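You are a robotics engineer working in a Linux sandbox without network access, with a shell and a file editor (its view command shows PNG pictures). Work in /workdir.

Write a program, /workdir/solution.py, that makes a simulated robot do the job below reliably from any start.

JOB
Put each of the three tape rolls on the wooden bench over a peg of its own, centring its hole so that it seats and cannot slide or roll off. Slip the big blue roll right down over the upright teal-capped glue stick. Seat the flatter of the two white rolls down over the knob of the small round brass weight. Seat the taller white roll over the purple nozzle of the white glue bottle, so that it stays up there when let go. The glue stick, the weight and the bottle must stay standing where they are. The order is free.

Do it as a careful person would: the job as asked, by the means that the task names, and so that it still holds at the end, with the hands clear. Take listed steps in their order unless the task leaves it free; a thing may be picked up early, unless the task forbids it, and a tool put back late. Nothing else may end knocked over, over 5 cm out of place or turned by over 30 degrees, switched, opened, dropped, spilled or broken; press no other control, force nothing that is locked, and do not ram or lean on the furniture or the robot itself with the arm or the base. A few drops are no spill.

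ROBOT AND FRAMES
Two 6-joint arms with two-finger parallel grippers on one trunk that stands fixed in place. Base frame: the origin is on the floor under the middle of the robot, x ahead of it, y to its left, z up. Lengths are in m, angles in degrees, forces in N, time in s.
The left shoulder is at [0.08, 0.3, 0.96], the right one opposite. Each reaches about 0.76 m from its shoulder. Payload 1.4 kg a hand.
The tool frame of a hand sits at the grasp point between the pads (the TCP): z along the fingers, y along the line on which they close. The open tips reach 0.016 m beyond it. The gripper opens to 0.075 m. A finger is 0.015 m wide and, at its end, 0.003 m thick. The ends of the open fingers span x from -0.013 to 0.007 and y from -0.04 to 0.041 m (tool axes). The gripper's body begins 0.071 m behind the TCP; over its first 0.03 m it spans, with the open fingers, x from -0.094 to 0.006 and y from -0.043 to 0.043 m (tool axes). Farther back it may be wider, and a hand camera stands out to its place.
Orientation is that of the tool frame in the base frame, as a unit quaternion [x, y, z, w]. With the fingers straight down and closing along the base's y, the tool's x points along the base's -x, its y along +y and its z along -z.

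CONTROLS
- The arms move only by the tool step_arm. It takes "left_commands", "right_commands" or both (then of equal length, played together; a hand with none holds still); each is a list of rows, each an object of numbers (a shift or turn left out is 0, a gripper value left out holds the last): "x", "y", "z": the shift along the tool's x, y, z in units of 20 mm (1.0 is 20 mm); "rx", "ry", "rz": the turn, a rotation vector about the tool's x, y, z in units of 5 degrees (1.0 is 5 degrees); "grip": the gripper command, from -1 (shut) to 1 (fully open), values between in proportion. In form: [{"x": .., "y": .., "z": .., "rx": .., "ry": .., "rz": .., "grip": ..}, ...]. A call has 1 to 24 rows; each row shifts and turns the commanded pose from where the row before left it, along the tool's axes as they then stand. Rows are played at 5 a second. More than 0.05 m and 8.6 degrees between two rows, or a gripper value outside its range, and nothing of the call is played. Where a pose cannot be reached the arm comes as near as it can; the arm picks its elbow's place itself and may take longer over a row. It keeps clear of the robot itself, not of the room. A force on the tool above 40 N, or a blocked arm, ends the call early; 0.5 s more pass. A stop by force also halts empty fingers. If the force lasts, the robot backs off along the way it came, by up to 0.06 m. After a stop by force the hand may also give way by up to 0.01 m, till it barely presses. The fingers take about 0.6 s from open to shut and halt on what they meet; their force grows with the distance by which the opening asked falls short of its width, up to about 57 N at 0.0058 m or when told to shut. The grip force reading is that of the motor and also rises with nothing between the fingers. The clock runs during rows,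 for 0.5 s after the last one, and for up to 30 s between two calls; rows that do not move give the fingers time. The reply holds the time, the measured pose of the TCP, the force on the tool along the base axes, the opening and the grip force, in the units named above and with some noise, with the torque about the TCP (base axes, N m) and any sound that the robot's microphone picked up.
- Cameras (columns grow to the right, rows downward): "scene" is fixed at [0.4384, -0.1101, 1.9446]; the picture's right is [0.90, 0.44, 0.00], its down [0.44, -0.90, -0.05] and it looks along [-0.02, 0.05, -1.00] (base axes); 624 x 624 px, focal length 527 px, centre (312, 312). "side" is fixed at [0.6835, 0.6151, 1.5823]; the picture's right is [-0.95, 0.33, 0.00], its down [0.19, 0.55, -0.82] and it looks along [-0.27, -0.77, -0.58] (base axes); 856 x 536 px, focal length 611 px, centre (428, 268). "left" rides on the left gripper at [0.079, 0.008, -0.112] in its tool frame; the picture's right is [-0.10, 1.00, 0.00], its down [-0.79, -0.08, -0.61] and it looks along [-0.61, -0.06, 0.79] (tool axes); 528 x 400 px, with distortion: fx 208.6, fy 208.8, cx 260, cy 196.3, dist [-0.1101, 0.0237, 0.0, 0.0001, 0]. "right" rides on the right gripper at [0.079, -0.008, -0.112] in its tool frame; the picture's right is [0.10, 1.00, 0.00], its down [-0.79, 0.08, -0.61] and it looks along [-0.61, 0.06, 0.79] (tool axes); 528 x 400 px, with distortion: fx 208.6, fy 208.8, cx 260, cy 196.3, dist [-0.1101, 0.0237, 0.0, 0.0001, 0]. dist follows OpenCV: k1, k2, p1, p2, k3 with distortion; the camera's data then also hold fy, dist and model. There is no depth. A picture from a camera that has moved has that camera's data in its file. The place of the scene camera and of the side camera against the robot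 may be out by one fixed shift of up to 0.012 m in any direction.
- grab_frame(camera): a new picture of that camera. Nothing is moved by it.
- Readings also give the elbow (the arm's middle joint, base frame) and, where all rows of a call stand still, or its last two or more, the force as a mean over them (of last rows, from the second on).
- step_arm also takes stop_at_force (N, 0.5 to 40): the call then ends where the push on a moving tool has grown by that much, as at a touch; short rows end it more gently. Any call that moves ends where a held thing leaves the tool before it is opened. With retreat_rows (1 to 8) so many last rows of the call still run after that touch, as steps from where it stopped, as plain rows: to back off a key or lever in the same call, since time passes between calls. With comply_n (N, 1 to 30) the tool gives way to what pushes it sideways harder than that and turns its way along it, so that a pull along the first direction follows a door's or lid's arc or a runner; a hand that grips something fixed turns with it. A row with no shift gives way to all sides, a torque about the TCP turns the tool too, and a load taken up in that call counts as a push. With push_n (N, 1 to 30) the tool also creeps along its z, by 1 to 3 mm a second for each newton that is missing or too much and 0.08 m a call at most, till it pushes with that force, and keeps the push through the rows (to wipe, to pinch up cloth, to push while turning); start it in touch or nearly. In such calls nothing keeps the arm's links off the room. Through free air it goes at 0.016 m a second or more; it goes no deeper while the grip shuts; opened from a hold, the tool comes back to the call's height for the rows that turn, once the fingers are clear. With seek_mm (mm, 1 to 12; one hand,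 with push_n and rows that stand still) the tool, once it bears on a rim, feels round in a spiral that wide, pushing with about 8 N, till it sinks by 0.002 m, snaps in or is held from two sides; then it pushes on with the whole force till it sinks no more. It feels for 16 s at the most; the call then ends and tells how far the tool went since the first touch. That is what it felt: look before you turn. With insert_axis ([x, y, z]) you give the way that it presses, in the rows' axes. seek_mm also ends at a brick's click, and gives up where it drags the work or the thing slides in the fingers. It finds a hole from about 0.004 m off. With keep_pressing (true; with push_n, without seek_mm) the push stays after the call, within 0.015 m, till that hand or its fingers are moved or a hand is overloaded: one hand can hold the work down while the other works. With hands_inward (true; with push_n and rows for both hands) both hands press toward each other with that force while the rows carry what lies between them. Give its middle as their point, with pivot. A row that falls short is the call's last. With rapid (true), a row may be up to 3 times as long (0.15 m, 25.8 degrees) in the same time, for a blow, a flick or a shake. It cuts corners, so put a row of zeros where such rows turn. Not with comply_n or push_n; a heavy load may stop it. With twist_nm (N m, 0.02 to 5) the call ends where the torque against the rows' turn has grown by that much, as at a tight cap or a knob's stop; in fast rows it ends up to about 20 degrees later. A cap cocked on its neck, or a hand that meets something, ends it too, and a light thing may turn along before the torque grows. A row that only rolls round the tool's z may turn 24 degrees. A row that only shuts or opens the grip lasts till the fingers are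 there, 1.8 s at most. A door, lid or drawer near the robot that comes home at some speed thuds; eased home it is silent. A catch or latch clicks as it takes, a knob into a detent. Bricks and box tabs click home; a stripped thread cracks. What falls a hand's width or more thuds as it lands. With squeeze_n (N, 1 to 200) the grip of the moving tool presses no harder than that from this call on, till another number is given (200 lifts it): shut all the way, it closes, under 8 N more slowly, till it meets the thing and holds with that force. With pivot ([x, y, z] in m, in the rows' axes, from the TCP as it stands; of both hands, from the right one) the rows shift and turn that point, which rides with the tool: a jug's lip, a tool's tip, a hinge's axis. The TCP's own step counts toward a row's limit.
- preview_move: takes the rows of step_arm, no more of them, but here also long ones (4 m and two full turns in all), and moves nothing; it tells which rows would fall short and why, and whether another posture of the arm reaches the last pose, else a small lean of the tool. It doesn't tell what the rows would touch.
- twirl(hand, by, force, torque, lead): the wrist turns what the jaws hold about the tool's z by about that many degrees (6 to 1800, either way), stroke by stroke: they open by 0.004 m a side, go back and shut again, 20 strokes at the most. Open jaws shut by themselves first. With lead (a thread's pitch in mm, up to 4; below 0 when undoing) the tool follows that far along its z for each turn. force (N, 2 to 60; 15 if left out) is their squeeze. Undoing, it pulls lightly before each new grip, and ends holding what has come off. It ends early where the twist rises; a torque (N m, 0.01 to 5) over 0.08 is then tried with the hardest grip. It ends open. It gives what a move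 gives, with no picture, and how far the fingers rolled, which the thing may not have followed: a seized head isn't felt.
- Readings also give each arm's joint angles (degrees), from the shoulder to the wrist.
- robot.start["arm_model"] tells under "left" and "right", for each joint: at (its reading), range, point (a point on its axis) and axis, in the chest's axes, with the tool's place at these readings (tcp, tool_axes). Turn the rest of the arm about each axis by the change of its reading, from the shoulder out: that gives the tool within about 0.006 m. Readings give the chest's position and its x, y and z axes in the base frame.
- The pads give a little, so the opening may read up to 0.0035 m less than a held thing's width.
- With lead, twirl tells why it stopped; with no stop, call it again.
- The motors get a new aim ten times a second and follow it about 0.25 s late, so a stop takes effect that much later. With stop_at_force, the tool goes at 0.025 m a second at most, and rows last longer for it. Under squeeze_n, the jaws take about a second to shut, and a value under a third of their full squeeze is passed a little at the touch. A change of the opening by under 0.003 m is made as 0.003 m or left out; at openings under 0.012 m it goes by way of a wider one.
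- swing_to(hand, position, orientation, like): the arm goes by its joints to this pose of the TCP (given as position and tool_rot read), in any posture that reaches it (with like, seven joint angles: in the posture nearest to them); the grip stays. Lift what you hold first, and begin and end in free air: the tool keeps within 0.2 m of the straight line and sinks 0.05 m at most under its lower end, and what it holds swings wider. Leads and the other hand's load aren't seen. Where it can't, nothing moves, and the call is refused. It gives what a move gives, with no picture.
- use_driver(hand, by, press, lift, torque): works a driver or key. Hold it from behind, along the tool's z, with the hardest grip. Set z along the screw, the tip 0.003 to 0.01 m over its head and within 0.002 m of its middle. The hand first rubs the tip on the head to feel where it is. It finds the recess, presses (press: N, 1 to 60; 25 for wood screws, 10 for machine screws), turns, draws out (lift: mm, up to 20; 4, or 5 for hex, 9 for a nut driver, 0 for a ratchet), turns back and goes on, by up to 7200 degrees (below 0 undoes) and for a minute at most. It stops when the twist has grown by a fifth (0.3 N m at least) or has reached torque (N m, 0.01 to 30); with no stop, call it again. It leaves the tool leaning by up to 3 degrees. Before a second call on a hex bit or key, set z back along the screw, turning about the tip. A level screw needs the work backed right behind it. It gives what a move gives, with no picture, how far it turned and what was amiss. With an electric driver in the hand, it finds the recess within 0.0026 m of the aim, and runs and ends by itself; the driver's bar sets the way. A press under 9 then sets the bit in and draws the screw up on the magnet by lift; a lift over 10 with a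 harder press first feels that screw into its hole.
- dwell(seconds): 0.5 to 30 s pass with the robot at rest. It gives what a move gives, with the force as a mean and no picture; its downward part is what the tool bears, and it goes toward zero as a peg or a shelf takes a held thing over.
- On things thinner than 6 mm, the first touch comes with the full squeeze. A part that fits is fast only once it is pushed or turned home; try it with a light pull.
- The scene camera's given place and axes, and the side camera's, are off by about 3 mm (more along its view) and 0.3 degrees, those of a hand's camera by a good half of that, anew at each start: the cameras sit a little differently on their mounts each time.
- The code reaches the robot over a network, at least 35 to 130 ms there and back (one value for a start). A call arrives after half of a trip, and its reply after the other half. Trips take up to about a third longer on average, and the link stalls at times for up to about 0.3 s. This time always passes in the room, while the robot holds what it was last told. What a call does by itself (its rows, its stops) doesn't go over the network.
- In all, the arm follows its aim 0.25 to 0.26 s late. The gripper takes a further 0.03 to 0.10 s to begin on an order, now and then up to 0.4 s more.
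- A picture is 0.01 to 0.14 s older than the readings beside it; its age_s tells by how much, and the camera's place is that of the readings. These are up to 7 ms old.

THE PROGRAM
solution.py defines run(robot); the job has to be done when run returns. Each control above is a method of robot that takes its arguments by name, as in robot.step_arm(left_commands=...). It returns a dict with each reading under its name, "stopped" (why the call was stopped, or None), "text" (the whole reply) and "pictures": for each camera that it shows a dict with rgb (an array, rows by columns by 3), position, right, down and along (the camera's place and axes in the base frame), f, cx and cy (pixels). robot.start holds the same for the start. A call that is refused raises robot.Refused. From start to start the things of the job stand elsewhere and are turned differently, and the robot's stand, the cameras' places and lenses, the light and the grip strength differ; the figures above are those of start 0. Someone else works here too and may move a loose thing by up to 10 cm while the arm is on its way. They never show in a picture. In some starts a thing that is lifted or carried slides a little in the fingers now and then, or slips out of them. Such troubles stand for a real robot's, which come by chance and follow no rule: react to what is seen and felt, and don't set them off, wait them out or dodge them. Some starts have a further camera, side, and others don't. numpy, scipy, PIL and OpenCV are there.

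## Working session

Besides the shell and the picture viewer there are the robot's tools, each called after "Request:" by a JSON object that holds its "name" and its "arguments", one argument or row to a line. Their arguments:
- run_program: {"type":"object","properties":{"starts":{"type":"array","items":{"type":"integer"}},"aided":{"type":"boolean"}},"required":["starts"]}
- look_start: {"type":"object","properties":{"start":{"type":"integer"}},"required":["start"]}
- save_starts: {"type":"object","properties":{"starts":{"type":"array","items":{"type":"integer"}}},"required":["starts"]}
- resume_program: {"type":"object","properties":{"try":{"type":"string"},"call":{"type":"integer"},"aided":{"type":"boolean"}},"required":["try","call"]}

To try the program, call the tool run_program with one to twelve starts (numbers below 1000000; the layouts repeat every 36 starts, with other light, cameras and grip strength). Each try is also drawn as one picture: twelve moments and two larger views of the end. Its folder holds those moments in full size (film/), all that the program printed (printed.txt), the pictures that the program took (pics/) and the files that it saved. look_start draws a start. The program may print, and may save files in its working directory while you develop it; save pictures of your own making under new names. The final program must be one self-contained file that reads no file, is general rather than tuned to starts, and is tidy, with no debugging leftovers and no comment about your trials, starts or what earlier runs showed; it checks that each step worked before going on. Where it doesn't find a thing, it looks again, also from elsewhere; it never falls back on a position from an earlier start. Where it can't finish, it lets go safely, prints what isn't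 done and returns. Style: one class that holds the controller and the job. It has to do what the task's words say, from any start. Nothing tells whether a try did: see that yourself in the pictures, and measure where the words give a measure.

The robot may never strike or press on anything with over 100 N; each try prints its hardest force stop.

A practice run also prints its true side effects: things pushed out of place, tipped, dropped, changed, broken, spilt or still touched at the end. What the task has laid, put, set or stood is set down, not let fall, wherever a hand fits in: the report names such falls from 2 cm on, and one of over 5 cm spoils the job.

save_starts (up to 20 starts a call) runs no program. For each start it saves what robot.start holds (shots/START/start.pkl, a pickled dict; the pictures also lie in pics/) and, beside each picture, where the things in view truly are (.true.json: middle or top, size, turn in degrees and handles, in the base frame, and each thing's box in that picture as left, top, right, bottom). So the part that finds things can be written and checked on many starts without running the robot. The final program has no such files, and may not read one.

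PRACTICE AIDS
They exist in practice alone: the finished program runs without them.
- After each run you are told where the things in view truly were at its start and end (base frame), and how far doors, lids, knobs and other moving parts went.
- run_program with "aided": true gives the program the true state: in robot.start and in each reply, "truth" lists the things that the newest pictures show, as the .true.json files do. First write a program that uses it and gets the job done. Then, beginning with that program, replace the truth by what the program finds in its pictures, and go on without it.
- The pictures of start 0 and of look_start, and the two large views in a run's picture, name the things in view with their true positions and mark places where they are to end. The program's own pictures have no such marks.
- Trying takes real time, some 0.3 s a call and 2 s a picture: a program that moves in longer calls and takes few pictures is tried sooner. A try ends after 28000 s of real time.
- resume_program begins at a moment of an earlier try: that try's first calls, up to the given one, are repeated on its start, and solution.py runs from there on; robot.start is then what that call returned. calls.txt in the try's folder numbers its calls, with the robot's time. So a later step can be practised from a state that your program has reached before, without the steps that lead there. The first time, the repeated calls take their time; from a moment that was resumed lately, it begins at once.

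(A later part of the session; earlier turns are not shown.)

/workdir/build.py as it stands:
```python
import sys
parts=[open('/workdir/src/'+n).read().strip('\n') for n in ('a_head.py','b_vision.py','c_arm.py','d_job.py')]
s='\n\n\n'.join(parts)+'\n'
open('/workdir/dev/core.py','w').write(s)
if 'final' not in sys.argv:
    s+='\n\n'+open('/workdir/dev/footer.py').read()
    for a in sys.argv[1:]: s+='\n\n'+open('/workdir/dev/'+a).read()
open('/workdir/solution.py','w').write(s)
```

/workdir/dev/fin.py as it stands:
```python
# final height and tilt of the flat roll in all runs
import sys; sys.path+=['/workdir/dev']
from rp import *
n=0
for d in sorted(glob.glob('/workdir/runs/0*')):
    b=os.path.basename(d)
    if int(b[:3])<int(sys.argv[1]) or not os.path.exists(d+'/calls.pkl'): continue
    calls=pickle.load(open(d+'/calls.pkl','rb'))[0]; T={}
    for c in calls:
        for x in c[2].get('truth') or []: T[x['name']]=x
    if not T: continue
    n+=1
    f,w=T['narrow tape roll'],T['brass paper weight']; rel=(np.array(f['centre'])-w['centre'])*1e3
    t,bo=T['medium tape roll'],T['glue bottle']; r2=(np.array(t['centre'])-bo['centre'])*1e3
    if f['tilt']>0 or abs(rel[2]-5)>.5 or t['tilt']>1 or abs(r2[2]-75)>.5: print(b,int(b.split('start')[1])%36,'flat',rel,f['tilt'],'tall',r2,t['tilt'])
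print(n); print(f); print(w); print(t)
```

Request:
{"name": "run_program", "arguments": {
  "starts": [97,98,99,100,101,102,103,104,105,106,107,108],
  "aided": true
}}

```text
start 97: the program ran to its end; ended at 207 s after 97 calls; force stops 0; side effects: none; picture: runs/028_start97/film.png
truly, at the start (base frame, m): masking tape middle [0.548, 0.259, 0.892], turned -79.0 degrees; glue stick middle [0.556, 0.163, 0.928], turned -3.0 degrees; narrow tape roll middle [0.475, 0.067, 0.886], turned -101.0 degrees; brass paper weight middle [0.42, -0.084, 0.902], turned -157.0 degrees; medium tape roll middle [0.53, -0.116, 0.892], turned 77.0 degrees; glue bottle middle [0.574, -0.208, 0.967], turned 31.0 degrees; light pad middle [0.56, 0.51, 0.888], turned -90.0 degrees; right press bench drawer middle [0.558, 0.133, 0.741], slid to 0.0 (shut 0.0, open 0.385)
truly, at the end (base frame, m): masking tape middle [0.556, 0.17, 0.892], turned -97.0 degrees; glue stick middle [0.556, 0.163, 0.928], turned -3.0 degrees; narrow tape roll middle [0.421, -0.084, 0.907], turned -118.0 degrees; brass paper weight middle [0.42, -0.084, 0.902], turned -157.0 degrees; medium tape roll middle [0.573, -0.206, 1.042], turned 77.0 degrees; glue bottle middle [0.574, -0.208, 0.967], turned 30.0 degrees; light pad middle [0.56, 0.51, 0.888], turned -90.0 degrees
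truly, parts that move: right press bench drawer slides from 0 (shut) to 385 (open) mm: 0 at the start, 0 to 0 on the way, 0 at the end; light pad key slides from 0 (shut) to 2 (open) mm: -0 at the start, -0 to -0 on the way, -0 at the end; screw press platen slides from 0 (shut) to 60 (open) mm: 0 at the start, 0 to 0 on the way, 0 at the end; screw press bar turns from 0 (shut) to 200 (open) degrees: 0 at the start, 0 to 0 on the way, 0 at the end
calls 97 pics 35 t 206.7 real 355

start 98: the program ran to its end; ended at 263 s after 110 calls; force stops 0; side effects: none; picture: runs/028_start98/film.png
truly, at the start (base frame, m): masking tape middle [0.458, 0.139, 0.892], turned -57.0 degrees; glue stick middle [0.639, 0.089, 0.928], turned 119.0 degrees; narrow tape roll middle [0.498, 0.004, 0.886], turned -138.0 degrees; brass paper weight middle [0.647, -0.102, 0.902], turned -161.0 degrees; medium tape roll middle [0.511, -0.141, 0.892], turned -180.0 degrees; glue bottle middle [0.584, -0.294, 0.967], turned -85.0 degrees; light pad middle [0.61, 0.51, 0.888], turned -90.0 degrees; right press bench drawer middle [0.608, 0.133, 0.741], slid to 0.0 (shut 0.0, open 0.385)
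truly, at the end (base frame, m): masking tape middle [0.636, 0.085, 0.892], turned -57.0 degrees; glue stick middle [0.639, 0.089, 0.928], turned 119.0 degrees; narrow tape roll middle [0.646, -0.102, 0.907], turned -154.0 degrees; brass paper weight middle [0.647, -0.102, 0.902], turned -161.0 degrees; medium tape roll middle [0.584, -0.294, 1.042], turned 162.0 degrees; glue bottle middle [0.584, -0.294, 0.967], turned -85.0 degrees; light pad middle [0.61, 0.51, 0.888], turned -90.0 degrees
truly, parts that move: right press bench drawer slides from 0 (shut) to 385 (open) mm: 0 at the start, 0 to 0 on the way, 0 at the end; screw press platen slides from 0 (shut) to 60 (open) mm: 0 at the start, 0 to 0 on the way, 0 at the end; screw press bar turns from 0 (shut) to 200 (open) degrees: 0 at the start, 0 to 0 on the way, 0 at the end
Setback: the blue roll has left the fingers.
  at call 18 pick
calls 110 pics 38 t 262.8 real 463

start 99: the program ran to its end; ended at 227 s after 102 calls; force stops 0; side effects: none; picture: runs/028_start99/film.png
truly, at the start (base frame, m): masking tape middle [0.533, 0.172, 0.892], turned -114.0 degrees; glue stick middle [0.57, 0.016, 0.928], turned -127.0 degrees; narrow tape roll middle [0.554, -0.066, 0.886], turned -176.0 degrees; brass paper weight middle [0.624, -0.055, 0.902], turned -170.0 degrees; medium tape roll middle [0.51, -0.263, 0.892], turned 32.0 degrees; glue bottle middle [0.633, -0.21, 0.967], turned -98.0 degrees; light pad middle [0.61, 0.51, 0.888], turned -90.0 degrees; right press bench drawer middle [0.608, 0.133, 0.741], slid to 0.0 (shut 0.0, open 0.385); light pad key middle [0.52, 0.662, 0.897], slid to -0.0 (shut 0.0, open 0.002)
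truly, at the end (base frame, m): masking tape middle [0.572, 0.026, 0.892], turned -126.0 degrees; glue stick middle [0.57, 0.016, 0.928], turned -127.0 degrees; narrow tape roll middle [0.622, -0.055, 0.907], turned -178.0 degrees; brass paper weight middle [0.624, -0.055, 0.902], turned -170.0 degrees; medium tape roll middle [0.633, -0.21, 1.042], turned 37.0 degrees; glue bottle middle [0.633, -0.21, 0.967], turned -98.0 degrees; light pad middle [0.61, 0.51, 0.888], turned -90.0 degrees
truly, parts that move: right press bench drawer slides from 0 (shut) to 385 (open) mm: 0 at the start, 0 to 0 on the way, 0 at the end; light pad key slides from 0 (shut) to 2 (open) mm: -0 at the start, -0 to -0 on the way, -0 at the end; screw press platen slides from 0 (shut) to 60 (open) mm: 0 at the start, 0 to 0 on the way, 0 at the end; screw press bar turns from 0 (shut) to 200 (open) degrees: 0 at the start, 0 to 0 on the way, 0 at the end
calls 102 pics 36 t 226.8 real 390

start 100: the program ran to its end; ended at 205 s after 93 calls; force stops 0; side effects: none; picture: runs/028_start100/film.png
truly, at the start (base frame, m): masking tape middle [0.483, 0.252, 0.892], turned -93.0 degrees; glue stick middle [0.509, 0.136, 0.928], turned -148.0 degrees; narrow tape roll middle [0.412, 0.014, 0.886], turned 46.0 degrees; brass paper weight middle [0.455, -0.066, 0.902], turned 7.0 degrees; medium tape roll middle [0.48, -0.218, 0.892], turned 11.0 degrees; glue bottle middle [0.623, -0.155, 0.967], turned 30.0 degrees; right press bench drawer middle [0.558, 0.183, 0.741], slid to 0.0 (shut 0.0, open 0.385); light pad middle [0.56, 0.56, 0.888], turned -90.0 degrees; silicone release board middle [0.75, 0.255, 0.88], turned 0.0 degrees
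truly, at the end (base frame, m): masking tape middle [0.504, 0.132, 0.892], turned -106.0 degrees; glue stick middle [0.509, 0.136, 0.928], turned -148.0 degrees; narrow tape roll middle [0.455, -0.066, 0.907], turned 35.0 degrees; brass paper weight middle [0.455, -0.066, 0.902], turned 7.0 degrees; medium tape roll middle [0.623, -0.154, 1.042], turned 20.0 degrees; glue bottle middle [0.623, -0.155, 0.967], turned 30.0 degrees; light pad middle [0.56, 0.56, 0.888], turned -90.0 degrees
truly, parts that move: right press bench drawer slides from 0 (shut) to 385 (open) mm: 0 at the start, 0 to 0 on the way, 0 at the end; screw press platen slides from 0 (shut) to 60 (open) mm: 0 at the start, 0 to 0 on the way, 0 at the end; screw press bar turns from 0 (shut) to 200 (open) degrees: 0 at the start, 0 to 0 on the way, 0 at the end
calls 93 pics 34 t 205.0 real 361

start 101: the program ran to its end; ended at 235 s after 101 calls; force stops 0; side effects: none; picture: runs/028_start101/film.png
truly, at the start (base frame, m): masking tape middle [0.453, 0.189, 0.892], turned -74.0 degrees; glue stick middle [0.638, 0.121, 0.928], turned 38.0 degrees; narrow tape roll middle [0.459, 0.021, 0.886], turned -163.0 degrees; brass paper weight middle [0.646, -0.094, 0.902], turned 10.0 degrees; medium tape roll middle [0.551, -0.151, 0.892], turned 3.0 degrees; glue bottle middle [0.555, -0.276, 0.967], turned 57.0 degrees; light pad middle [0.61, 0.51, 0.888], turned -90.0 degrees; right press bench drawer middle [0.608, 0.133, 0.741], slid to 0.0 (shut 0.0, open 0.385); light pad key middle [0.52, 0.662, 0.897], slid to -0.0 (shut 0.0, open 0.002)
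truly, at the end (base frame, m): masking tape middle [0.637, 0.124, 0.893], turned -133.0 degrees; glue stick middle [0.638, 0.121, 0.928], turned 38.0 degrees; narrow tape roll middle [0.644, -0.095, 0.907], turned 178.0 degrees; brass paper weight middle [0.646, -0.094, 0.902], turned 10.0 degrees; medium tape roll middle [0.557, -0.277, 1.042], turned -12.0 degrees; glue bottle middle [0.555, -0.276, 0.967], turned 57.0 degrees; light pad middle [0.61, 0.51, 0.888], turned -90.0 degrees
truly, parts that move: right press bench drawer slides from 0 (shut) to 385 (open) mm: 0 at the start, 0 to 0 on the way, 0 at the end; light pad key slides from 0 (shut) to 2 (open) mm: -0 at the start, -0 to -0 on the way, -0 at the end; screw press platen slides from 0 (shut) to 60 (open) mm: 0 at the start, 0 to 0 on the way, 0 at the end; screw press bar turns from 0 (shut) to 200 (open) degrees: 0 at the start, 0 to 0 on the way, 0 at the end
calls 101 pics 36 t 235.3 real 431

start 102: the program ran to its end; ended at 215 s after 106 calls; force stops 0; side effects: none; picture: runs/028_start102/film.png
truly, at the start (base frame, m): masking tape middle [0.555, 0.207, 0.892], turned -106.0 degrees; glue stick middle [0.652, 0.061, 0.928], turned 38.0 degrees; narrow tape roll middle [0.525, 0.002, 0.886], turned 171.0 degrees; brass paper weight middle [0.589, -0.074, 0.902], turned -62.0 degrees; medium tape roll middle [0.507, -0.128, 0.892], turned 36.0 degrees; glue bottle middle [0.718, -0.273, 0.967], turned 179.0 degrees; light pad middle [0.71, 0.51, 0.888], turned -90.0 degrees; right press bench drawer middle [0.708, 0.133, 0.741], slid to 0.0 (shut 0.0, open 0.385); light pad key middle [0.62, 0.662, 0.897], slid to -0.0 (shut 0.0, open 0.002)
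truly, at the end (base frame, m): masking tape middle [0.649, 0.055, 0.892], turned -120.0 degrees; glue stick middle [0.652, 0.061, 0.928], turned 38.0 degrees; narrow tape roll middle [0.589, -0.074, 0.907], turned 161.0 degrees; brass paper weight middle [0.589, -0.074, 0.902], turned -62.0 degrees; medium tape roll middle [0.718, -0.274, 1.042], turned 17.0 degrees; glue bottle middle [0.718, -0.273, 0.967], turned 179.0 degrees
truly, parts that move: right press bench drawer slides from 0 (shut) to 385 (open) mm: 0 at the start, 0 to 0 on the way, 0 at the end; light pad key slides from 0 (shut) to 2 (open) mm: -0 at the start, -0 to -0 on the way, -0 at the end; screw press platen slides from 0 (shut) to 60 (open) mm: 0 at the start, 0 to 0 on the way, 0 at the end; screw press bar turns from 0 (shut) to 200 (open) degrees: 0 at the start, 0 to 0 on the way, 0 at the end
calls 106 pics 37 t 214.4 real 355

start 103: the program ran to its end; ended at 206 s after 101 calls; force stops 0; side effects: none; picture: runs/028_start103/film.png
truly, at the start (base frame, m): masking tape middle [0.437, 0.197, 0.892], turned -85.0 degrees; glue stick middle [0.487, 0.032, 0.928], turned 135.0 degrees; narrow tape roll middle [0.42, -0.122, 0.886], turned -83.0 degrees; brass paper weight middle [0.517, -0.146, 0.902], turned 177.0 degrees; medium tape roll middle [0.409, -0.224, 0.892], turned 94.0 degrees; glue bottle middle [0.505, -0.334, 0.967], turned 150.0 degrees; light pad middle [0.61, 0.46, 0.888], turned -90.0 degrees; light pad key middle [0.52, 0.612, 0.897], slid to -0.0 (shut 0.0, open 0.002); right press bench drawer middle [0.608, 0.083, 0.741], slid to 0.0 (shut 0.0, open 0.385)
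truly, at the end (base frame, m): masking tape middle [0.483, 0.032, 0.892], turned -135.0 degrees; glue stick middle [0.487, 0.032, 0.928], turned 135.0 degrees; narrow tape roll middle [0.516, -0.146, 0.907], turned -91.0 degrees; brass paper weight middle [0.517, -0.146, 0.902], turned 177.0 degrees; medium tape roll middle [0.505, -0.334, 1.042], turned 78.0 degrees; glue bottle middle [0.505, -0.334, 0.967], turned 150.0 degrees; light pad middle [0.61, 0.46, 0.888], turned -90.0 degrees; light pad key middle [0.52, 0.612, 0.897], slid to -0.0 (shut 0.0, open 0.002)
truly, parts that move: light pad key slides from 0 (shut) to 2 (open) mm: -0 at the start, -0 to -0 on the way, -0 at the end; right press bench drawer slides from 0 (shut) to 385 (open) mm: 0 at the start, 0 to 0 on the way, 0 at the end; screw press platen slides from 0 (shut) to 60 (open) mm: 0 at the start, 0 to 0 on the way, 0 at the end; screw press bar turns from 0 (shut) to 200 (open) degrees: 0 at the start, 0 to 0 on the way, 0 at the end
calls 101 pics 38 t 205.8 real 368

start 104: the program ran to its end; ended at 213 s after 97 calls; force stops 0; side effects: none; picture: runs/028_start104/film.png
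truly, at the start (base frame, m): masking tape middle [0.485, 0.182, 0.892], turned 67.0 degrees; glue stick middle [0.52, 0.055, 0.928], turned -65.0 degrees; narrow tape roll middle [0.395, -0.102, 0.886], turned 176.0 degrees; brass paper weight middle [0.51, -0.092, 0.902], turned 149.0 degrees; medium tape roll middle [0.492, -0.304, 0.892], turned -24.0 degrees; glue bottle middle [0.514, -0.188, 0.967], turned 165.0 degrees; light pad middle [0.56, 0.46, 0.888], turned -90.0 degrees; right press bench drawer middle [0.558, 0.083, 0.741], slid to 0.0 (shut 0.0, open 0.385)
truly, at the end (base frame, m): masking tape middle [0.525, 0.06, 0.892], turned 56.0 degrees; glue stick middle [0.52, 0.055, 0.928], turned -65.0 degrees; narrow tape roll middle [0.51, -0.092, 0.907], turned -174.0 degrees; brass paper weight middle [0.51, -0.092, 0.902], turned 149.0 degrees; medium tape roll middle [0.515, -0.187, 1.042], turned -10.0 degrees; glue bottle middle [0.514, -0.188, 0.967], turned 165.0 degrees; light pad middle [0.56, 0.46, 0.888], turned -90.0 degrees
truly, parts that move: right press bench drawer slides from 0 (shut) to 385 (open) mm: 0 at the start, 0 to 0 on the way, 0 at the end; light pad key slides from 0 (shut) to 2 (open) mm: -0 at the start, -0 to -0 on the way, -0 at the end; screw press platen slides from 0 (shut) to 60 (open) mm: 0 at the start, 0 to 0 on the way, 0 at the end; screw press bar turns from 0 (shut) to 200 (open) degrees: 0 at the start, 0 to 0 on the way, 0 at the end
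calls 97 pics 35 t 213.1 real 374

start 105: the program ran to its end; ended at 214 s after 94 calls; force stops 0; side effects: none; picture: runs/028_start105/film.png
truly, at the start (base frame, m): masking tape middle [0.432, 0.236, 0.892], turned 13.0 degrees; glue stick middle [0.638, 0.21, 0.928], turned -31.0 degrees; narrow tape roll middle [0.463, 0.072, 0.886], turned -6.0 degrees; brass paper weight middle [0.579, 0.066, 0.902], turned 148.0 degrees; medium tape roll middle [0.509, -0.064, 0.892], turned 119.0 degrees; glue bottle middle [0.551, -0.192, 0.967], turned -156.0 degrees; right press bench drawer middle [0.608, 0.233, 0.741], slid to 0.0 (shut 0.0, open 0.385); light pad middle [0.61, 0.61, 0.888], turned -90.0 degrees
truly, at the end (base frame, m): masking tape middle [0.635, 0.205, 0.893], turned -7.0 degrees; glue stick middle [0.638, 0.21, 0.928], turned -31.0 degrees; narrow tape roll middle [0.58, 0.066, 0.907], turned 0.0 degrees; brass paper weight middle [0.579, 0.066, 0.902], turned 148.0 degrees; medium tape roll middle [0.551, -0.19, 1.042], turned 103.0 degrees; glue bottle middle [0.551, -0.192, 0.967], turned -156.0 degrees
truly, parts that move: right press bench drawer slides from 0 (shut) to 385 (open) mm: 0 at the start, 0 to 0 on the way, 0 at the end; screw press platen slides from 0 (shut) to 60 (open) mm: 0 at the start, 0 to 0 on the way, 0 at the end; screw press bar turns from 0 (shut) to 200 (open) degrees: 0 at the start, 0 to 0 on the way, 0 at the end
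calls 94 pics 34 t 214.0 real 368

start 106: the program ran to its end; ended at 227 s after 109 calls; force stops 0; side effects: none; picture: runs/028_start106/film.png
truly, at the start (base frame, m): masking tape middle [0.458, 0.195, 0.892], turned 126.0 degrees; glue stick middle [0.573, 0.117, 0.928], turned 23.0 degrees; narrow tape roll middle [0.459, 0.053, 0.886], turned -79.0 degrees; brass paper weight middle [0.59, -0.057, 0.902], turned -104.0 degrees; medium tape roll middle [0.486, -0.126, 0.892], turned 89.0 degrees; glue bottle middle [0.613, -0.138, 0.967], turned 161.0 degrees; light pad middle [0.61, 0.51, 0.888], turned -90.0 degrees; right press bench drawer middle [0.608, 0.133, 0.741], slid to 0.0 (shut 0.0, open 0.385)
truly, at the end (base frame, m): masking tape middle [0.568, 0.112, 0.892], turned 111.0 degrees; glue stick middle [0.573, 0.117, 0.928], turned 23.0 degrees; narrow tape roll middle [0.585, -0.053, 0.907], turned -91.0 degrees; brass paper weight middle [0.587, -0.055, 0.902], turned -107.0 degrees; medium tape roll middle [0.613, -0.138, 1.042], turned 93.0 degrees; glue bottle middle [0.613, -0.138, 0.967], turned 161.0 degrees; light pad middle [0.61, 0.51, 0.888], turned -90.0 degrees
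truly, parts that move: right press bench drawer slides from 0 (shut) to 385 (open) mm: 0 at the start, 0 to 0 on the way, 0 at the end; screw press platen slides from 0 (shut) to 60 (open) mm: 0 at the start, 0 to 0 on the way, 0 at the end; screw press bar turns from 0 (shut) to 200 (open) degrees: 0 at the start, 0 to 0 on the way, 0 at the end
calls 109 pics 37 t 227.3 real 381

start 107: the program ran to its end; ended at 233 s after 99 calls; force stops 0; side effects: none; picture: runs/028_start107/film.png
truly, at the start (base frame, m): masking tape middle [0.48, 0.34, 0.892], turned -127.0 degrees; glue stick middle [0.652, 0.128, 0.928], turned -17.0 degrees; narrow tape roll middle [0.468, 0.004, 0.886], turned -78.0 degrees; brass paper weight middle [0.569, -0.001, 0.902], turned -69.0 degrees; medium tape roll middle [0.452, -0.165, 0.892], turned -62.0 degrees; glue bottle middle [0.541, -0.181, 0.967], turned -25.0 degrees; light pad key middle [0.52, 0.762, 0.897], slid to -0.0 (shut 0.0, open 0.002); light pad middle [0.61, 0.61, 0.888], turned -90.0 degrees; right press bench drawer middle [0.608, 0.233, 0.741], slid to 0.0 (shut 0.0, open 0.385)
truly, at the end (base frame, m): masking tape middle [0.644, 0.119, 0.892], turned -159.0 degrees; glue stick middle [0.652, 0.128, 0.928], turned -17.0 degrees; narrow tape roll middle [0.567, 0.0, 0.907], turned -72.0 degrees; brass paper weight middle [0.57, -0.001, 0.902], turned -69.0 degrees; medium tape roll middle [0.543, -0.18, 1.042], turned -67.0 degrees; glue bottle middle [0.541, -0.181, 0.967], turned -24.0 degrees
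truly, parts that move: light pad key slides from 0 (shut) to 2 (open) mm: -0 at the start, -0 to -0 on the way, -0 at the end; right press bench drawer slides from 0 (shut) to 385 (open) mm: 0 at the start, 0 to 0 on the way, 0 at the end; screw press platen slides from 0 (shut) to 60 (open) mm: 0 at the start, 0 to 0 on the way, 0 at the end; screw press bar turns from 0 (shut) to 200 (open) degrees: 0 at the start, 0 to 0 on the way, 0 at the end
calls 99 pics 35 t 233.2 real 419

start 108: the program ran to its end; ended at 221 s after 106 calls; force stops 0; side effects: none; picture: runs/028_start108/film.png
truly, at the start (base frame, m): masking tape middle [0.434, 0.201, 0.892], turned -97.0 degrees; glue stick middle [0.624, -0.039, 0.928], turned 58.0 degrees; narrow tape roll middle [0.475, -0.113, 0.886], turned 153.0 degrees; brass paper weight middle [0.602, -0.145, 0.902], turned 36.0 degrees; medium tape roll middle [0.424, -0.218, 0.892], turned -21.0 degrees; glue bottle middle [0.525, -0.321, 0.967], turned 108.0 degrees; light pad middle [0.61, 0.46, 0.888], turned -90.0 degrees; light pad key middle [0.52, 0.612, 0.897], slid to -0.0 (shut 0.0, open 0.002); right press bench drawer middle [0.608, 0.083, 0.741], slid to 0.0 (shut 0.0, open 0.385)
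truly, at the end (base frame, m): masking tape middle [0.622, -0.033, 0.892], turned -131.0 degrees; glue stick middle [0.624, -0.039, 0.928], turned 58.0 degrees; narrow tape roll middle [0.603, -0.145, 0.907], turned 144.0 degrees; brass paper weight middle [0.602, -0.145, 0.902], turned 36.0 degrees; medium tape roll middle [0.525, -0.321, 1.042], turned -37.0 degrees; glue bottle middle [0.525, -0.321, 0.967], turned 108.0 degrees; light pad middle [0.61, 0.46, 0.888], turned -90.0 degrees; light pad key middle [0.52, 0.612, 0.897], slid to -0.0 (shut 0.0, open 0.002)
truly, parts that move: light pad key slides from 0 (shut) to 2 (open) mm: -0 at the start, -0 to -0 on the way, -0 at the end; right press bench drawer slides from 0 (shut) to 385 (open) mm: 0 at the start, 0 to 0 on the way, 0 at the end; screw press platen slides from 0 (shut) to 60 (open) mm: 0 at the start, 0 to 0 on the way, 0 at the end; screw press bar turns from 0 (shut) to 200 (open) degrees: 0 at the start, 0 to 0 on the way, 0 at the end
calls 106 pics 40 t 221.1 real 390
```

```bash
cd /workdir && python3 dev/fin.py 28; python3 build.py final && grep -n "truth\|open(\|pickle\|imwrite" solution.py; tail -5 solution.py; md5sum solution.py; cp solution.py dev/final_candidate_1.py
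```

```text
12
{'name': 'narrow tape roll', 'centre': [0.622, -0.055, 0.907], 'size': [0.052, 0.052, 0.012], 'yaw': -178.0, 'tilt': 0, 'foot_top_z': [0.9, 0.913]}
{'name': 'brass paper weight', 'centre': [0.624, -0.055, 0.902], 'size': [0.05, 0.05, 0.044], 'yaw': -170.0, 'tilt': 0, 'foot_top_z': [0.88, 0.924]}
{'name': 'medium tape roll', 'centre': [0.633, -0.21, 1.042], 'size': [0.05, 0.05, 0.025], 'yaw': 37.0, 'tilt': 0, 'foot_top_z': [1.03, 1.055]}
                print(f"Not done: the {roll} is not on the {peg}.")


def run(robot):
    Job(robot).work()
df68ec9432e5f97233d96a2708a34c7f  solution.py
```

Request:
{"name": "run_program", "arguments": {
  "starts": [109,110,111,112,113,114,115,117,118,119,120,121]
}}

```text
start 109: the program ran to its end; ended at 223 s after 103 calls; force stops 0; side effects: none; picture: runs/029_start109/film.png
truly, at the start (base frame, m): masking tape middle [0.584, 0.168, 0.892], turned -74.0 degrees; glue stick middle [0.503, 0.063, 0.928], turned 82.0 degrees; narrow tape roll middle [0.43, 0.001, 0.886], turned 130.0 degrees; brass paper weight middle [0.5, -0.088, 0.902], turned -64.0 degrees; medium tape roll middle [0.482, -0.198, 0.892], turned -46.0 degrees; glue bottle middle [0.659, -0.162, 0.967], turned -142.0 degrees; light pad middle [0.61, 0.51, 0.888], turned -90.0 degrees; right press bench drawer middle [0.608, 0.133, 0.741], slid to 0.0 (shut 0.0, open 0.385); light pad key middle [0.52, 0.662, 0.897], slid to -0.0 (shut 0.0, open 0.002)
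truly, at the end (base frame, m): masking tape middle [0.505, 0.063, 0.892], turned -83.0 degrees; glue stick middle [0.503, 0.063, 0.928], turned 82.0 degrees; narrow tape roll middle [0.5, -0.088, 0.907], turned 116.0 degrees; brass paper weight middle [0.5, -0.088, 0.902], turned -64.0 degrees; medium tape roll middle [0.66, -0.163, 1.042], turned -38.0 degrees; glue bottle middle [0.659, -0.162, 0.967], turned -142.0 degrees; light pad middle [0.61, 0.51, 0.888], turned -90.0 degrees
truly, parts that move: right press bench drawer slides from 0 (shut) to 385 (open) mm: 0 at the start, 0 to 0 on the way, 0 at the end; light pad key slides from 0 (shut) to 2 (open) mm: -0 at the start, -0 to -0 on the way, -0 at the end; screw press platen slides from 0 (shut) to 60 (open) mm: 0 at the start, 0 to 0 on the way, 0 at the end; screw press bar turns from 0 (shut) to 200 (open) degrees: 0 at the start, 0 to 0 on the way, 0 at the end

start 110: the program ran to its end; ended at 313 s after 132 calls; force stops 0; side effects: none; picture: runs/029_start110/film.png
truly, at the start (base frame, m): masking tape middle [0.537, 0.153, 0.892], turned -75.0 degrees; glue stick middle [0.487, 0.056, 0.928], turned -94.0 degrees; narrow tape roll middle [0.446, -0.127, 0.886], turned -170.0 degrees; brass paper weight middle [0.55, -0.05, 0.902], turned -94.0 degrees; medium tape roll middle [0.468, -0.229, 0.892], turned -132.0 degrees; glue bottle middle [0.494, -0.317, 0.967], turned 53.0 degrees; light pad middle [0.56, 0.46, 0.888], turned -90.0 degrees; light pad key middle [0.47, 0.612, 0.897], slid to -0.0 (shut 0.0, open 0.002); right press bench drawer middle [0.558, 0.083, 0.741], slid to 0.0 (shut 0.0, open 0.385)
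truly, at the end (base frame, m): masking tape middle [0.489, 0.063, 0.892], turned -73.0 degrees; glue stick middle [0.487, 0.056, 0.928], turned -94.0 degrees; narrow tape roll middle [0.548, -0.051, 0.907], turned -167.0 degrees; brass paper weight middle [0.55, -0.05, 0.902], turned -94.0 degrees; medium tape roll middle [0.494, -0.317, 1.042], turned -114.0 degrees; glue bottle middle [0.494, -0.317, 0.967], turned 53.0 degrees; light pad middle [0.56, 0.46, 0.888], turned -90.0 degrees
truly, parts that move: light pad key slides from 0 (shut) to 2 (open) mm: -0 at the start, -0 to -0 on the way, -0 at the end; right press bench drawer slides from 0 (shut) to 385 (open) mm: 0 at the start, 0 to 0 on the way, 0 at the end; screw press platen slides from 0 (shut) to 60 (open) mm: 0 at the start, 0 to 0 on the way, 0 at the end; screw press bar turns from 0 (shut) to 200 (open) degrees: 0 at the start, 0 to 0 on the way, 0 at the end
Setback: the blue roll has left the fingers.
Setback: the blue roll has left the fingers.

start 111: the program ran to its end; ended at 228 s after 101 calls; force stops 0; side effects: none; picture: runs/029_start111/film.png
truly, at the start (base frame, m): masking tape middle [0.507, 0.066, 0.892], turned -65.0 degrees; glue stick middle [0.623, -0.053, 0.928], turned 76.0 degrees; narrow tape roll middle [0.417, -0.116, 0.886], turned -8.0 degrees; brass paper weight middle [0.678, -0.137, 0.902], turned 133.0 degrees; medium tape roll middle [0.529, -0.27, 0.892], turned -42.0 degrees; glue bottle middle [0.503, -0.138, 0.967], turned -113.0 degrees; light pad middle [0.61, 0.46, 0.888], turned -90.0 degrees; light pad key middle [0.52, 0.612, 0.897], slid to -0.0 (shut 0.0, open 0.002); right press bench drawer middle [0.608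, 0.083, 0.741], slid to 0.0 (shut 0.0, open 0.385)
truly, at the end (base frame, m): masking tape middle [0.619, -0.05, 0.892], turned -78.0 degrees; glue stick middle [0.623, -0.053, 0.928], turned 76.0 degrees; narrow tape roll middle [0.679, -0.136, 0.907], turned -10.0 degrees; brass paper weight middle [0.678, -0.137, 0.902], turned 133.0 degrees; medium tape roll middle [0.503, -0.138, 1.042], turned -26.0 degrees; glue bottle middle [0.503, -0.138, 0.967], turned -113.0 degrees; light pad middle [0.61, 0.46, 0.888], turned -90.0 degrees; light pad key middle [0.52, 0.612, 0.897], slid to -0.0 (shut 0.0, open 0.002)
truly, parts that move: light pad key slides from 0 (shut) to 2 (open) mm: -0 at the start, -0 to -0 on the way, -0 at the end; right press bench drawer slides from 0 (shut) to 385 (open) mm: 0 at the start, 0 to 0 on the way, 0 at the end; screw press platen slides from 0 (shut) to 60 (open) mm: 0 at the start, 0 to 0 on the way, 0 at the end; screw press bar turns from 0 (shut) to 200 (open) degrees: 0 at the start, 0 to 0 on the way, 0 at the end

start 112: the program ran to its end; ended at 224 s after 98 calls; force stops 0; side effects: none; picture: runs/029_start112/film.png
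truly, at the start (base frame, m): masking tape middle [0.601, 0.214, 0.892], turned 174.0 degrees; glue stick middle [0.512, 0.085, 0.928], turned -43.0 degrees; narrow tape roll middle [0.467, -0.041, 0.886], turned 60.0 degrees; brass paper weight middle [0.59, 0.099, 0.902], turned 58.0 degrees; medium tape roll middle [0.458, -0.283, 0.892], turned 30.0 degrees; glue bottle middle [0.562, -0.146, 0.967], turned -149.0 degrees; light pad middle [0.61, 0.51, 0.888], turned -90.0 degrees; right press bench drawer middle [0.608, 0.133, 0.741], slid to 0.0 (shut 0.0, open 0.385); light pad key middle [0.52, 0.662, 0.897], slid to -0.0 (shut 0.0, open 0.002)
truly, at the end (base frame, m): masking tape middle [0.506, 0.085, 0.892], turned 134.0 degrees; glue stick middle [0.512, 0.085, 0.928], turned -43.0 degrees; narrow tape roll middle [0.592, 0.1, 0.907], turned 100.0 degrees; brass paper weight middle [0.59, 0.099, 0.902], turned 58.0 degrees; medium tape roll middle [0.563, -0.145, 1.042], turned 45.0 degrees; glue bottle middle [0.562, -0.146, 0.967], turned -149.0 degrees; light pad middle [0.61, 0.51, 0.888], turned -90.0 degrees
truly, parts that move: right press bench drawer slides from 0 (shut) to 385 (open) mm: 0 at the start, 0 to 0 on the way, 0 at the end; light pad key slides from 0 (shut) to 2 (open) mm: -0 at the start, -0 to -0 on the way, -0 at the end; screw press platen slides from 0 (shut) to 60 (open) mm: 0 at the start, 0 to 0 on the way, 0 at the end; screw press bar turns from 0 (shut) to 200 (open) degrees: 0 at the start, 0 to 0 on the way, 0 at the end

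start 113: the program ran to its end; ended at 205 s after 97 calls; force stops 0; side effects: none; picture: runs/029_start113/film.png
truly, at the start (base frame, m): masking tape middle [0.547, 0.221, 0.892], turned -162.0 degrees; glue stick middle [0.65, 0.07, 0.928], turned 71.0 degrees; narrow tape roll middle [0.534, 0.043, 0.886], turned 154.0 degrees; brass paper weight middle [0.599, -0.046, 0.902], turned 81.0 degrees; medium tape roll middle [0.574, -0.13, 0.892], turned 15.0 degrees; glue bottle middle [0.589, -0.266, 0.967], turned 70.0 degrees; light pad middle [0.71, 0.51, 0.888], turned -90.0 degrees; right press bench drawer middle [0.708, 0.133, 0.741], slid to 0.0 (shut 0.0, open 0.385); light pad key middle [0.62, 0.662, 0.897], slid to -0.0 (shut 0.0, open 0.002)
truly, at the end (base frame, m): masking tape middle [0.651, 0.078, 0.892], turned -172.0 degrees; glue stick middle [0.65, 0.07, 0.928], turned 71.0 degrees; narrow tape roll middle [0.598, -0.047, 0.907], turned 143.0 degrees; brass paper weight middle [0.599, -0.046, 0.902], turned 81.0 degrees; medium tape roll middle [0.592, -0.265, 1.042], turned 1.0 degrees; glue bottle middle [0.589, -0.266, 0.967], turned 70.0 degrees
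truly, parts that move: right press bench drawer slides from 0 (shut) to 385 (open) mm: 0 at the start, 0 to 0 on the way, 0 at the end; light pad key slides from 0 (shut) to 2 (open) mm: -0 at the start, -0 to -0 on the way, -0 at the end; screw press platen slides from 0 (shut) to 60 (open) mm: 0 at the start, 0 to 0 on the way, 0 at the end; screw press bar turns from 0 (shut) to 200 (open) degrees: 0 at the start, 0 to 0 on the way, 0 at the end

start 114: the program ran to its end; ended at 213 s after 99 calls; force stops 0; side effects: none; picture: runs/029_start114/film.png
truly, at the start (base frame, m): masking tape middle [0.462, 0.076, 0.892], turned 55.0 degrees; glue stick middle [0.645, -0.026, 0.928], turned 3.0 degrees; narrow tape roll middle [0.49, -0.06, 0.886], turned -84.0 degrees; brass paper weight middle [0.616, -0.102, 0.902], turned 1.0 degrees; medium tape roll middle [0.506, -0.172, 0.892], turned -27.0 degrees; glue bottle middle [0.545, -0.323, 0.967], turned 68.0 degrees; light pad middle [0.61, 0.46, 0.888], turned -90.0 degrees; light pad key middle [0.52, 0.612, 0.897], slid to -0.0 (shut 0.0, open 0.002); right press bench drawer middle [0.608, 0.083, 0.741], slid to 0.0 (shut 0.0, open 0.385)
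truly, at the end (base frame, m): masking tape middle [0.637, -0.02, 0.892], turned 46.0 degrees; glue stick middle [0.645, -0.026, 0.928], turned 3.0 degrees; narrow tape roll middle [0.615, -0.103, 0.907], turned -93.0 degrees; brass paper weight middle [0.616, -0.102, 0.902], turned 1.0 degrees; medium tape roll middle [0.547, -0.322, 1.042], turned -45.0 degrees; glue bottle middle [0.545, -0.323, 0.967], turned 68.0 degrees; light pad middle [0.61, 0.46, 0.888], turned -90.0 degrees; light pad key middle [0.52, 0.612, 0.897], slid to -0.0 (shut 0.0, open 0.002)
truly, parts that move: light pad key slides from 0 (shut) to 2 (open) mm: -0 at the start, -0 to -0 on the way, -0 at the end; right press bench drawer slides from 0 (shut) to 385 (open) mm: 0 at the start, 0 to 0 on the way, 0 at the end; screw press platen slides from 0 (shut) to 60 (open) mm: 0 at the start, 0 to 0 on the way, 0 at the end; screw press bar turns from 0 (shut) to 200 (open) degrees: 0 at the start, 0 to 0 on the way, 0 at the end

start 115: the program ran to its end; ended at 218 s after 101 calls; force stops 0; side effects: none; picture: runs/029_start115/film.png
truly, at the start (base frame, m): masking tape middle [0.478, 0.219, 0.892], turned -54.0 degrees; glue stick middle [0.528, 0.035, 0.928], turned 61.0 degrees; narrow tape roll middle [0.499, -0.033, 0.886], turned -40.0 degrees; brass paper weight middle [0.646, -0.15, 0.902], turned -130.0 degrees; medium tape roll middle [0.408, -0.113, 0.892], turned 140.0 degrees; glue bottle middle [0.645, -0.252, 0.967], turned 26.0 degrees; light pad middle [0.61, 0.51, 0.888], turned -90.0 degrees; right press bench drawer middle [0.608, 0.133, 0.741], slid to 0.0 (shut 0.0, open 0.385); light pad key middle [0.52, 0.662, 0.897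], slid to -0.0 (shut 0.0, open 0.002)
truly, at the end (base frame, m): masking tape middle [0.522, 0.03, 0.892], turned -74.0 degrees; glue stick middle [0.528, 0.035, 0.928], turned 61.0 degrees; narrow tape roll middle [0.643, -0.151, 0.907], turned -67.0 degrees; brass paper weight middle [0.646, -0.15, 0.902], turned -130.0 degrees; medium tape roll middle [0.645, -0.252, 1.042], turned 117.0 degrees; glue bottle middle [0.645, -0.252, 0.967], turned 26.0 degrees; light pad middle [0.61, 0.51, 0.888], turned -90.0 degrees
truly, parts that move: right press bench drawer slides from 0 (shut) to 385 (open) mm: 0 at the start, 0 to 0 on the way, 0 at the end; light pad key slides from 0 (shut) to 2 (open) mm: -0 at the start, -0 to -0 on the way, -0 at the end; screw press platen slides from 0 (shut) to 60 (open) mm: 0 at the start, 0 to 0 on the way, 0 at the end; screw press bar turns from 0 (shut) to 200 (open) degrees: 0 at the start, 0 to 0 on the way, 0 at the end

start 117: the program ran to its end; ended at 215 s after 98 calls; force stops 0; side effects: none; picture: runs/029_start117/film.png
truly, at the start (base frame, m): masking tape middle [0.501, 0.121, 0.892], turned 109.0 degrees; glue stick middle [0.627, 0.06, 0.928], turned -100.0 degrees; narrow tape roll middle [0.507, -0.013, 0.886], turned -32.0 degrees; brass paper weight middle [0.646, -0.091, 0.902], turned -5.0 degrees; medium tape roll middle [0.607, -0.184, 0.892], turned 79.0 degrees; glue bottle middle [0.643, -0.28, 0.967], turned 26.0 degrees; light pad middle [0.61, 0.51, 0.888], turned -90.0 degrees; right press bench drawer middle [0.608, 0.133, 0.741], slid to 0.0 (shut 0.0, open 0.385)
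truly, at the end (base frame, m): masking tape middle [0.624, 0.054, 0.892], turned 107.0 degrees; glue stick middle [0.627, 0.06, 0.928], turned -100.0 degrees; narrow tape roll middle [0.647, -0.092, 0.907], turned -46.0 degrees; brass paper weight middle [0.646, -0.091, 0.902], turned -5.0 degrees; medium tape roll middle [0.644, -0.281, 1.042], turned 79.0 degrees; glue bottle middle [0.643, -0.28, 0.967], turned 26.0 degrees; light pad middle [0.61, 0.51, 0.888], turned -90.0 degrees
truly, parts that move: right press bench drawer slides from 0 (shut) to 385 (open) mm: 0 at the start, 0 to 0 on the way, 0 at the end; screw press platen slides from 0 (shut) to 60 (open) mm: 0 at the start, 0 to 0 on the way, 0 at the end; screw press bar turns from 0 (shut) to 200 (open) degrees: 0 at the start, 0 to 0 on the way, 0 at the end

start 118: the program ran to its end; ended at 205 s after 96 calls; force stops 0; side effects: none; picture: runs/029_start118/film.png
truly, at the start (base frame, m): masking tape middle [0.4, 0.175, 0.892], turned 5.0 degrees; glue stick middle [0.612, 0.131, 0.928], turned -40.0 degrees; narrow tape roll middle [0.469, 0.036, 0.886], turned -147.0 degrees; brass paper weight middle [0.553, 0.008, 0.902], turned 107.0 degrees; medium tape roll middle [0.503, -0.142, 0.892], turned 109.0 degrees; glue bottle middle [0.599, -0.075, 0.967], turned 20.0 degrees; right press bench drawer middle [0.558, 0.183, 0.741], slid to 0.0 (shut 0.0, open 0.385); light pad middle [0.56, 0.56, 0.888], turned -90.0 degrees; light pad key middle [0.47, 0.712, 0.897], slid to -0.0 (shut 0.0, open 0.002); silicone release board middle [0.75, 0.255, 0.88], turned 0.0 degrees
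truly, at the end (base frame, m): masking tape middle [0.595, 0.132, 0.893], turned -23.0 degrees; glue stick middle [0.612, 0.131, 0.928], turned -40.0 degrees; narrow tape roll middle [0.552, 0.01, 0.907], turned -145.0 degrees; brass paper weight middle [0.553, 0.008, 0.902], turned 107.0 degrees; medium tape roll middle [0.599, -0.075, 1.042], turned 112.0 degrees; glue bottle middle [0.599, -0.075, 0.967], turned 20.0 degrees; light pad middle [0.56, 0.56, 0.888], turned -90.0 degrees
truly, parts that move: right press bench drawer slides from 0 (shut) to 385 (open) mm: 0 at the start, 0 to 0 on the way, 0 at the end; light pad key slides from 0 (shut) to 2 (open) mm: -0 at the start, -0 to -0 on the way, -0 at the end; screw press platen slides from 0 (shut) to 60 (open) mm: 0 at the start, 0 to 0 on the way, 0 at the end; screw press bar turns from 0 (shut) to 200 (open) degrees: 0 at the start, 0 to 0 on the way, 0 at the end

start 119: the program ran to its end; ended at 217 s after 102 calls; force stops 0; side effects: none; picture: runs/029_start119/film.png
truly, at the start (base frame, m): masking tape middle [0.517, 0.227, 0.892], turned 68.0 degrees; glue stick middle [0.651, 0.095, 0.928], turned -76.0 degrees; narrow tape roll middle [0.477, 0.038, 0.886], turned -87.0 degrees; brass paper weight middle [0.61, -0.017, 0.902], turned -173.0 degrees; medium tape roll middle [0.445, -0.104, 0.892], turned 119.0 degrees; glue bottle middle [0.626, -0.177, 0.967], turned 117.0 degrees; light pad middle [0.61, 0.51, 0.888], turned -90.0 degrees; right press bench drawer middle [0.608, 0.133, 0.741], slid to 0.0 (shut 0.0, open 0.385)
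truly, at the end (base frame, m): masking tape middle [0.643, 0.086, 0.893], turned 56.0 degrees; glue stick middle [0.651, 0.095, 0.928], turned -76.0 degrees; narrow tape roll middle [0.612, -0.017, 0.907], turned -100.0 degrees; brass paper weight middle [0.611, -0.016, 0.902], turned -172.0 degrees; medium tape roll middle [0.627, -0.177, 1.042], turned 105.0 degrees; glue bottle middle [0.626, -0.177, 0.967], turned 117.0 degrees; light pad middle [0.61, 0.51, 0.888], turned -90.0 degrees
truly, parts that move: right press bench drawer slides from 0 (shut) to 385 (open) mm: 0 at the start, 0 to 0 on the way, 0 at the end; screw press platen slides from 0 (shut) to 60 (open) mm: 0 at the start, 0 to 0 on the way, 0 at the end; screw press bar turns from 0 (shut) to 200 (open) degrees: 0 at the start, 0 to 0 on the way, 0 at the end

start 120: the program ran to its end; ended at 206 s after 97 calls; force stops 0; side effects: none; picture: runs/029_start120/film.png
truly, at the start (base frame, m): masking tape middle [0.528, 0.142, 0.892], turned 161.0 degrees; glue stick middle [0.55, 0.031, 0.928], turned 33.0 degrees; narrow tape roll middle [0.489, -0.051, 0.886], turned -115.0 degrees; brass paper weight middle [0.661, -0.242, 0.902], turned -23.0 degrees; medium tape roll middle [0.479, -0.204, 0.892], turned -165.0 degrees; glue bottle middle [0.668, -0.155, 0.967], turned 149.0 degrees; light pad middle [0.61, 0.41, 0.888], turned -90.0 degrees; light pad key middle [0.52, 0.562, 0.897], slid to -0.0 (shut 0.0, open 0.002); right press bench drawer middle [0.608, 0.033, 0.741], slid to 0.0 (shut 0.0, open 0.385)
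truly, at the end (base frame, m): masking tape middle [0.549, 0.034, 0.892], turned 162.0 degrees; glue stick middle [0.55, 0.031, 0.928], turned 33.0 degrees; narrow tape roll middle [0.661, -0.243, 0.907], turned -119.0 degrees; brass paper weight middle [0.661, -0.242, 0.902], turned -23.0 degrees; medium tape roll middle [0.667, -0.156, 1.042], turned -155.0 degrees; glue bottle middle [0.668, -0.155, 0.967], turned 149.0 degrees; light pad middle [0.61, 0.41, 0.888], turned -90.0 degrees
truly, parts that move: light pad key slides from 0 (shut) to 2 (open) mm: -0 at the start, -0 to -0 on the way, -0 at the end; right press bench drawer slides from 0 (shut) to 385 (open) mm: 0 at the start, 0 to 0 on the way, 0 at the end; screw press platen slides from 0 (shut) to 60 (open) mm: 0 at the start, 0 to 0 on the way, 0 at the end; screw press bar turns from 0 (shut) to 200 (open) degrees: 0 at the start, 0 to 0 on the way, 0 at the end

start 121: the program ran to its end; ended at 255 s after 112 calls; force stops 0; side effects: none; picture: runs/029_start121/film.png
truly, at the start (base frame, m): masking tape middle [0.551, 0.228, 0.892], turned -25.0 degrees; glue stick middle [0.516, 0.112, 0.928], turned 36.0 degrees; narrow tape roll middle [0.417, 0.029, 0.886], turned -81.0 degrees; brass paper weight middle [0.575, -0.064, 0.902], turned -39.0 degrees; medium tape roll middle [0.429, -0.076, 0.892], turned -44.0 degrees; glue bottle middle [0.554, -0.286, 0.967], turned 74.0 degrees; light pad middle [0.61, 0.51, 0.888], turned -90.0 degrees; right press bench drawer middle [0.608, 0.133, 0.741], slid to 0.0 (shut 0.0, open 0.385); light pad key middle [0.52, 0.662, 0.897], slid to -0.0 (shut 0.0, open 0.002)
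truly, at the end (base frame, m): masking tape middle [0.515, 0.118, 0.892], turned -21.0 degrees; glue stick middle [0.516, 0.112, 0.928], turned 36.0 degrees; narrow tape roll middle [0.574, -0.064, 0.907], turned -105.0 degrees; brass paper weight middle [0.575, -0.064, 0.902], turned -39.0 degrees; medium tape roll middle [0.556, -0.286, 1.042], turned -73.0 degrees; glue bottle middle [0.554, -0.286, 0.967], turned 75.0 degrees; light pad middle [0.61, 0.51, 0.888], turned -90.0 degrees
truly, parts that move: right press bench drawer slides from 0 (shut) to 385 (open) mm: 0 at the start, 0 to 0 on the way, 0 at the end; light pad key slides from 0 (shut) to 2 (open) mm: -0 at the start, -0 to -0 on the way, -0 at the end; screw press platen slides from 0 (shut) to 60 (open) mm: 0 at the start, 0 to 0 on the way, 0 at the end; screw press bar turns from 0 (shut) to 200 (open) degrees: 0 at the start, 0 to 0 on the way, 0 at the end
Setback: the blue roll has left the fingers.
```

View /workdir/runs/029_start110/film.png

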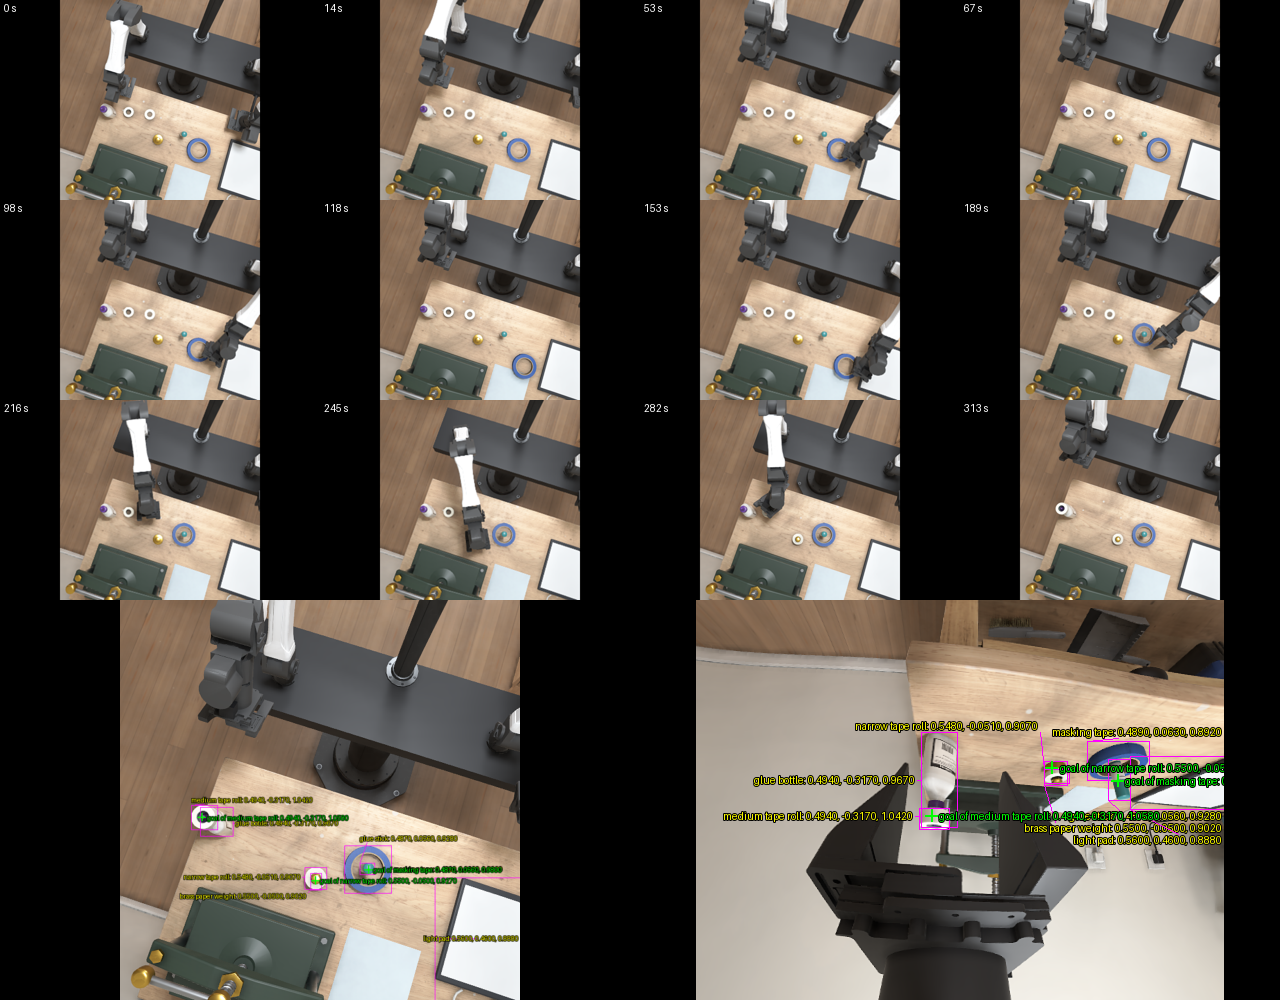

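```bash
cd /workdir; ls runs/029_start115 runs/029_start115/film; cat runs/029_start1*/printed.txt
```

```text
runs/029_start115:
calls.txt
film
film.png
pics
printed.txt
solution.py

runs/029_start115/film:
00_0s.png
01_14s.png
02_43s.png
03_60s.png
04_79s.png
05_97s.png
06_109s.png
07_124s.png
08_153s.png
09_175s.png
10_200s.png
11_218s.png
Setback: the blue roll has left the fingers.
Setback: the blue roll has left the fingers.
Setback: the blue roll has left the fingers.
```

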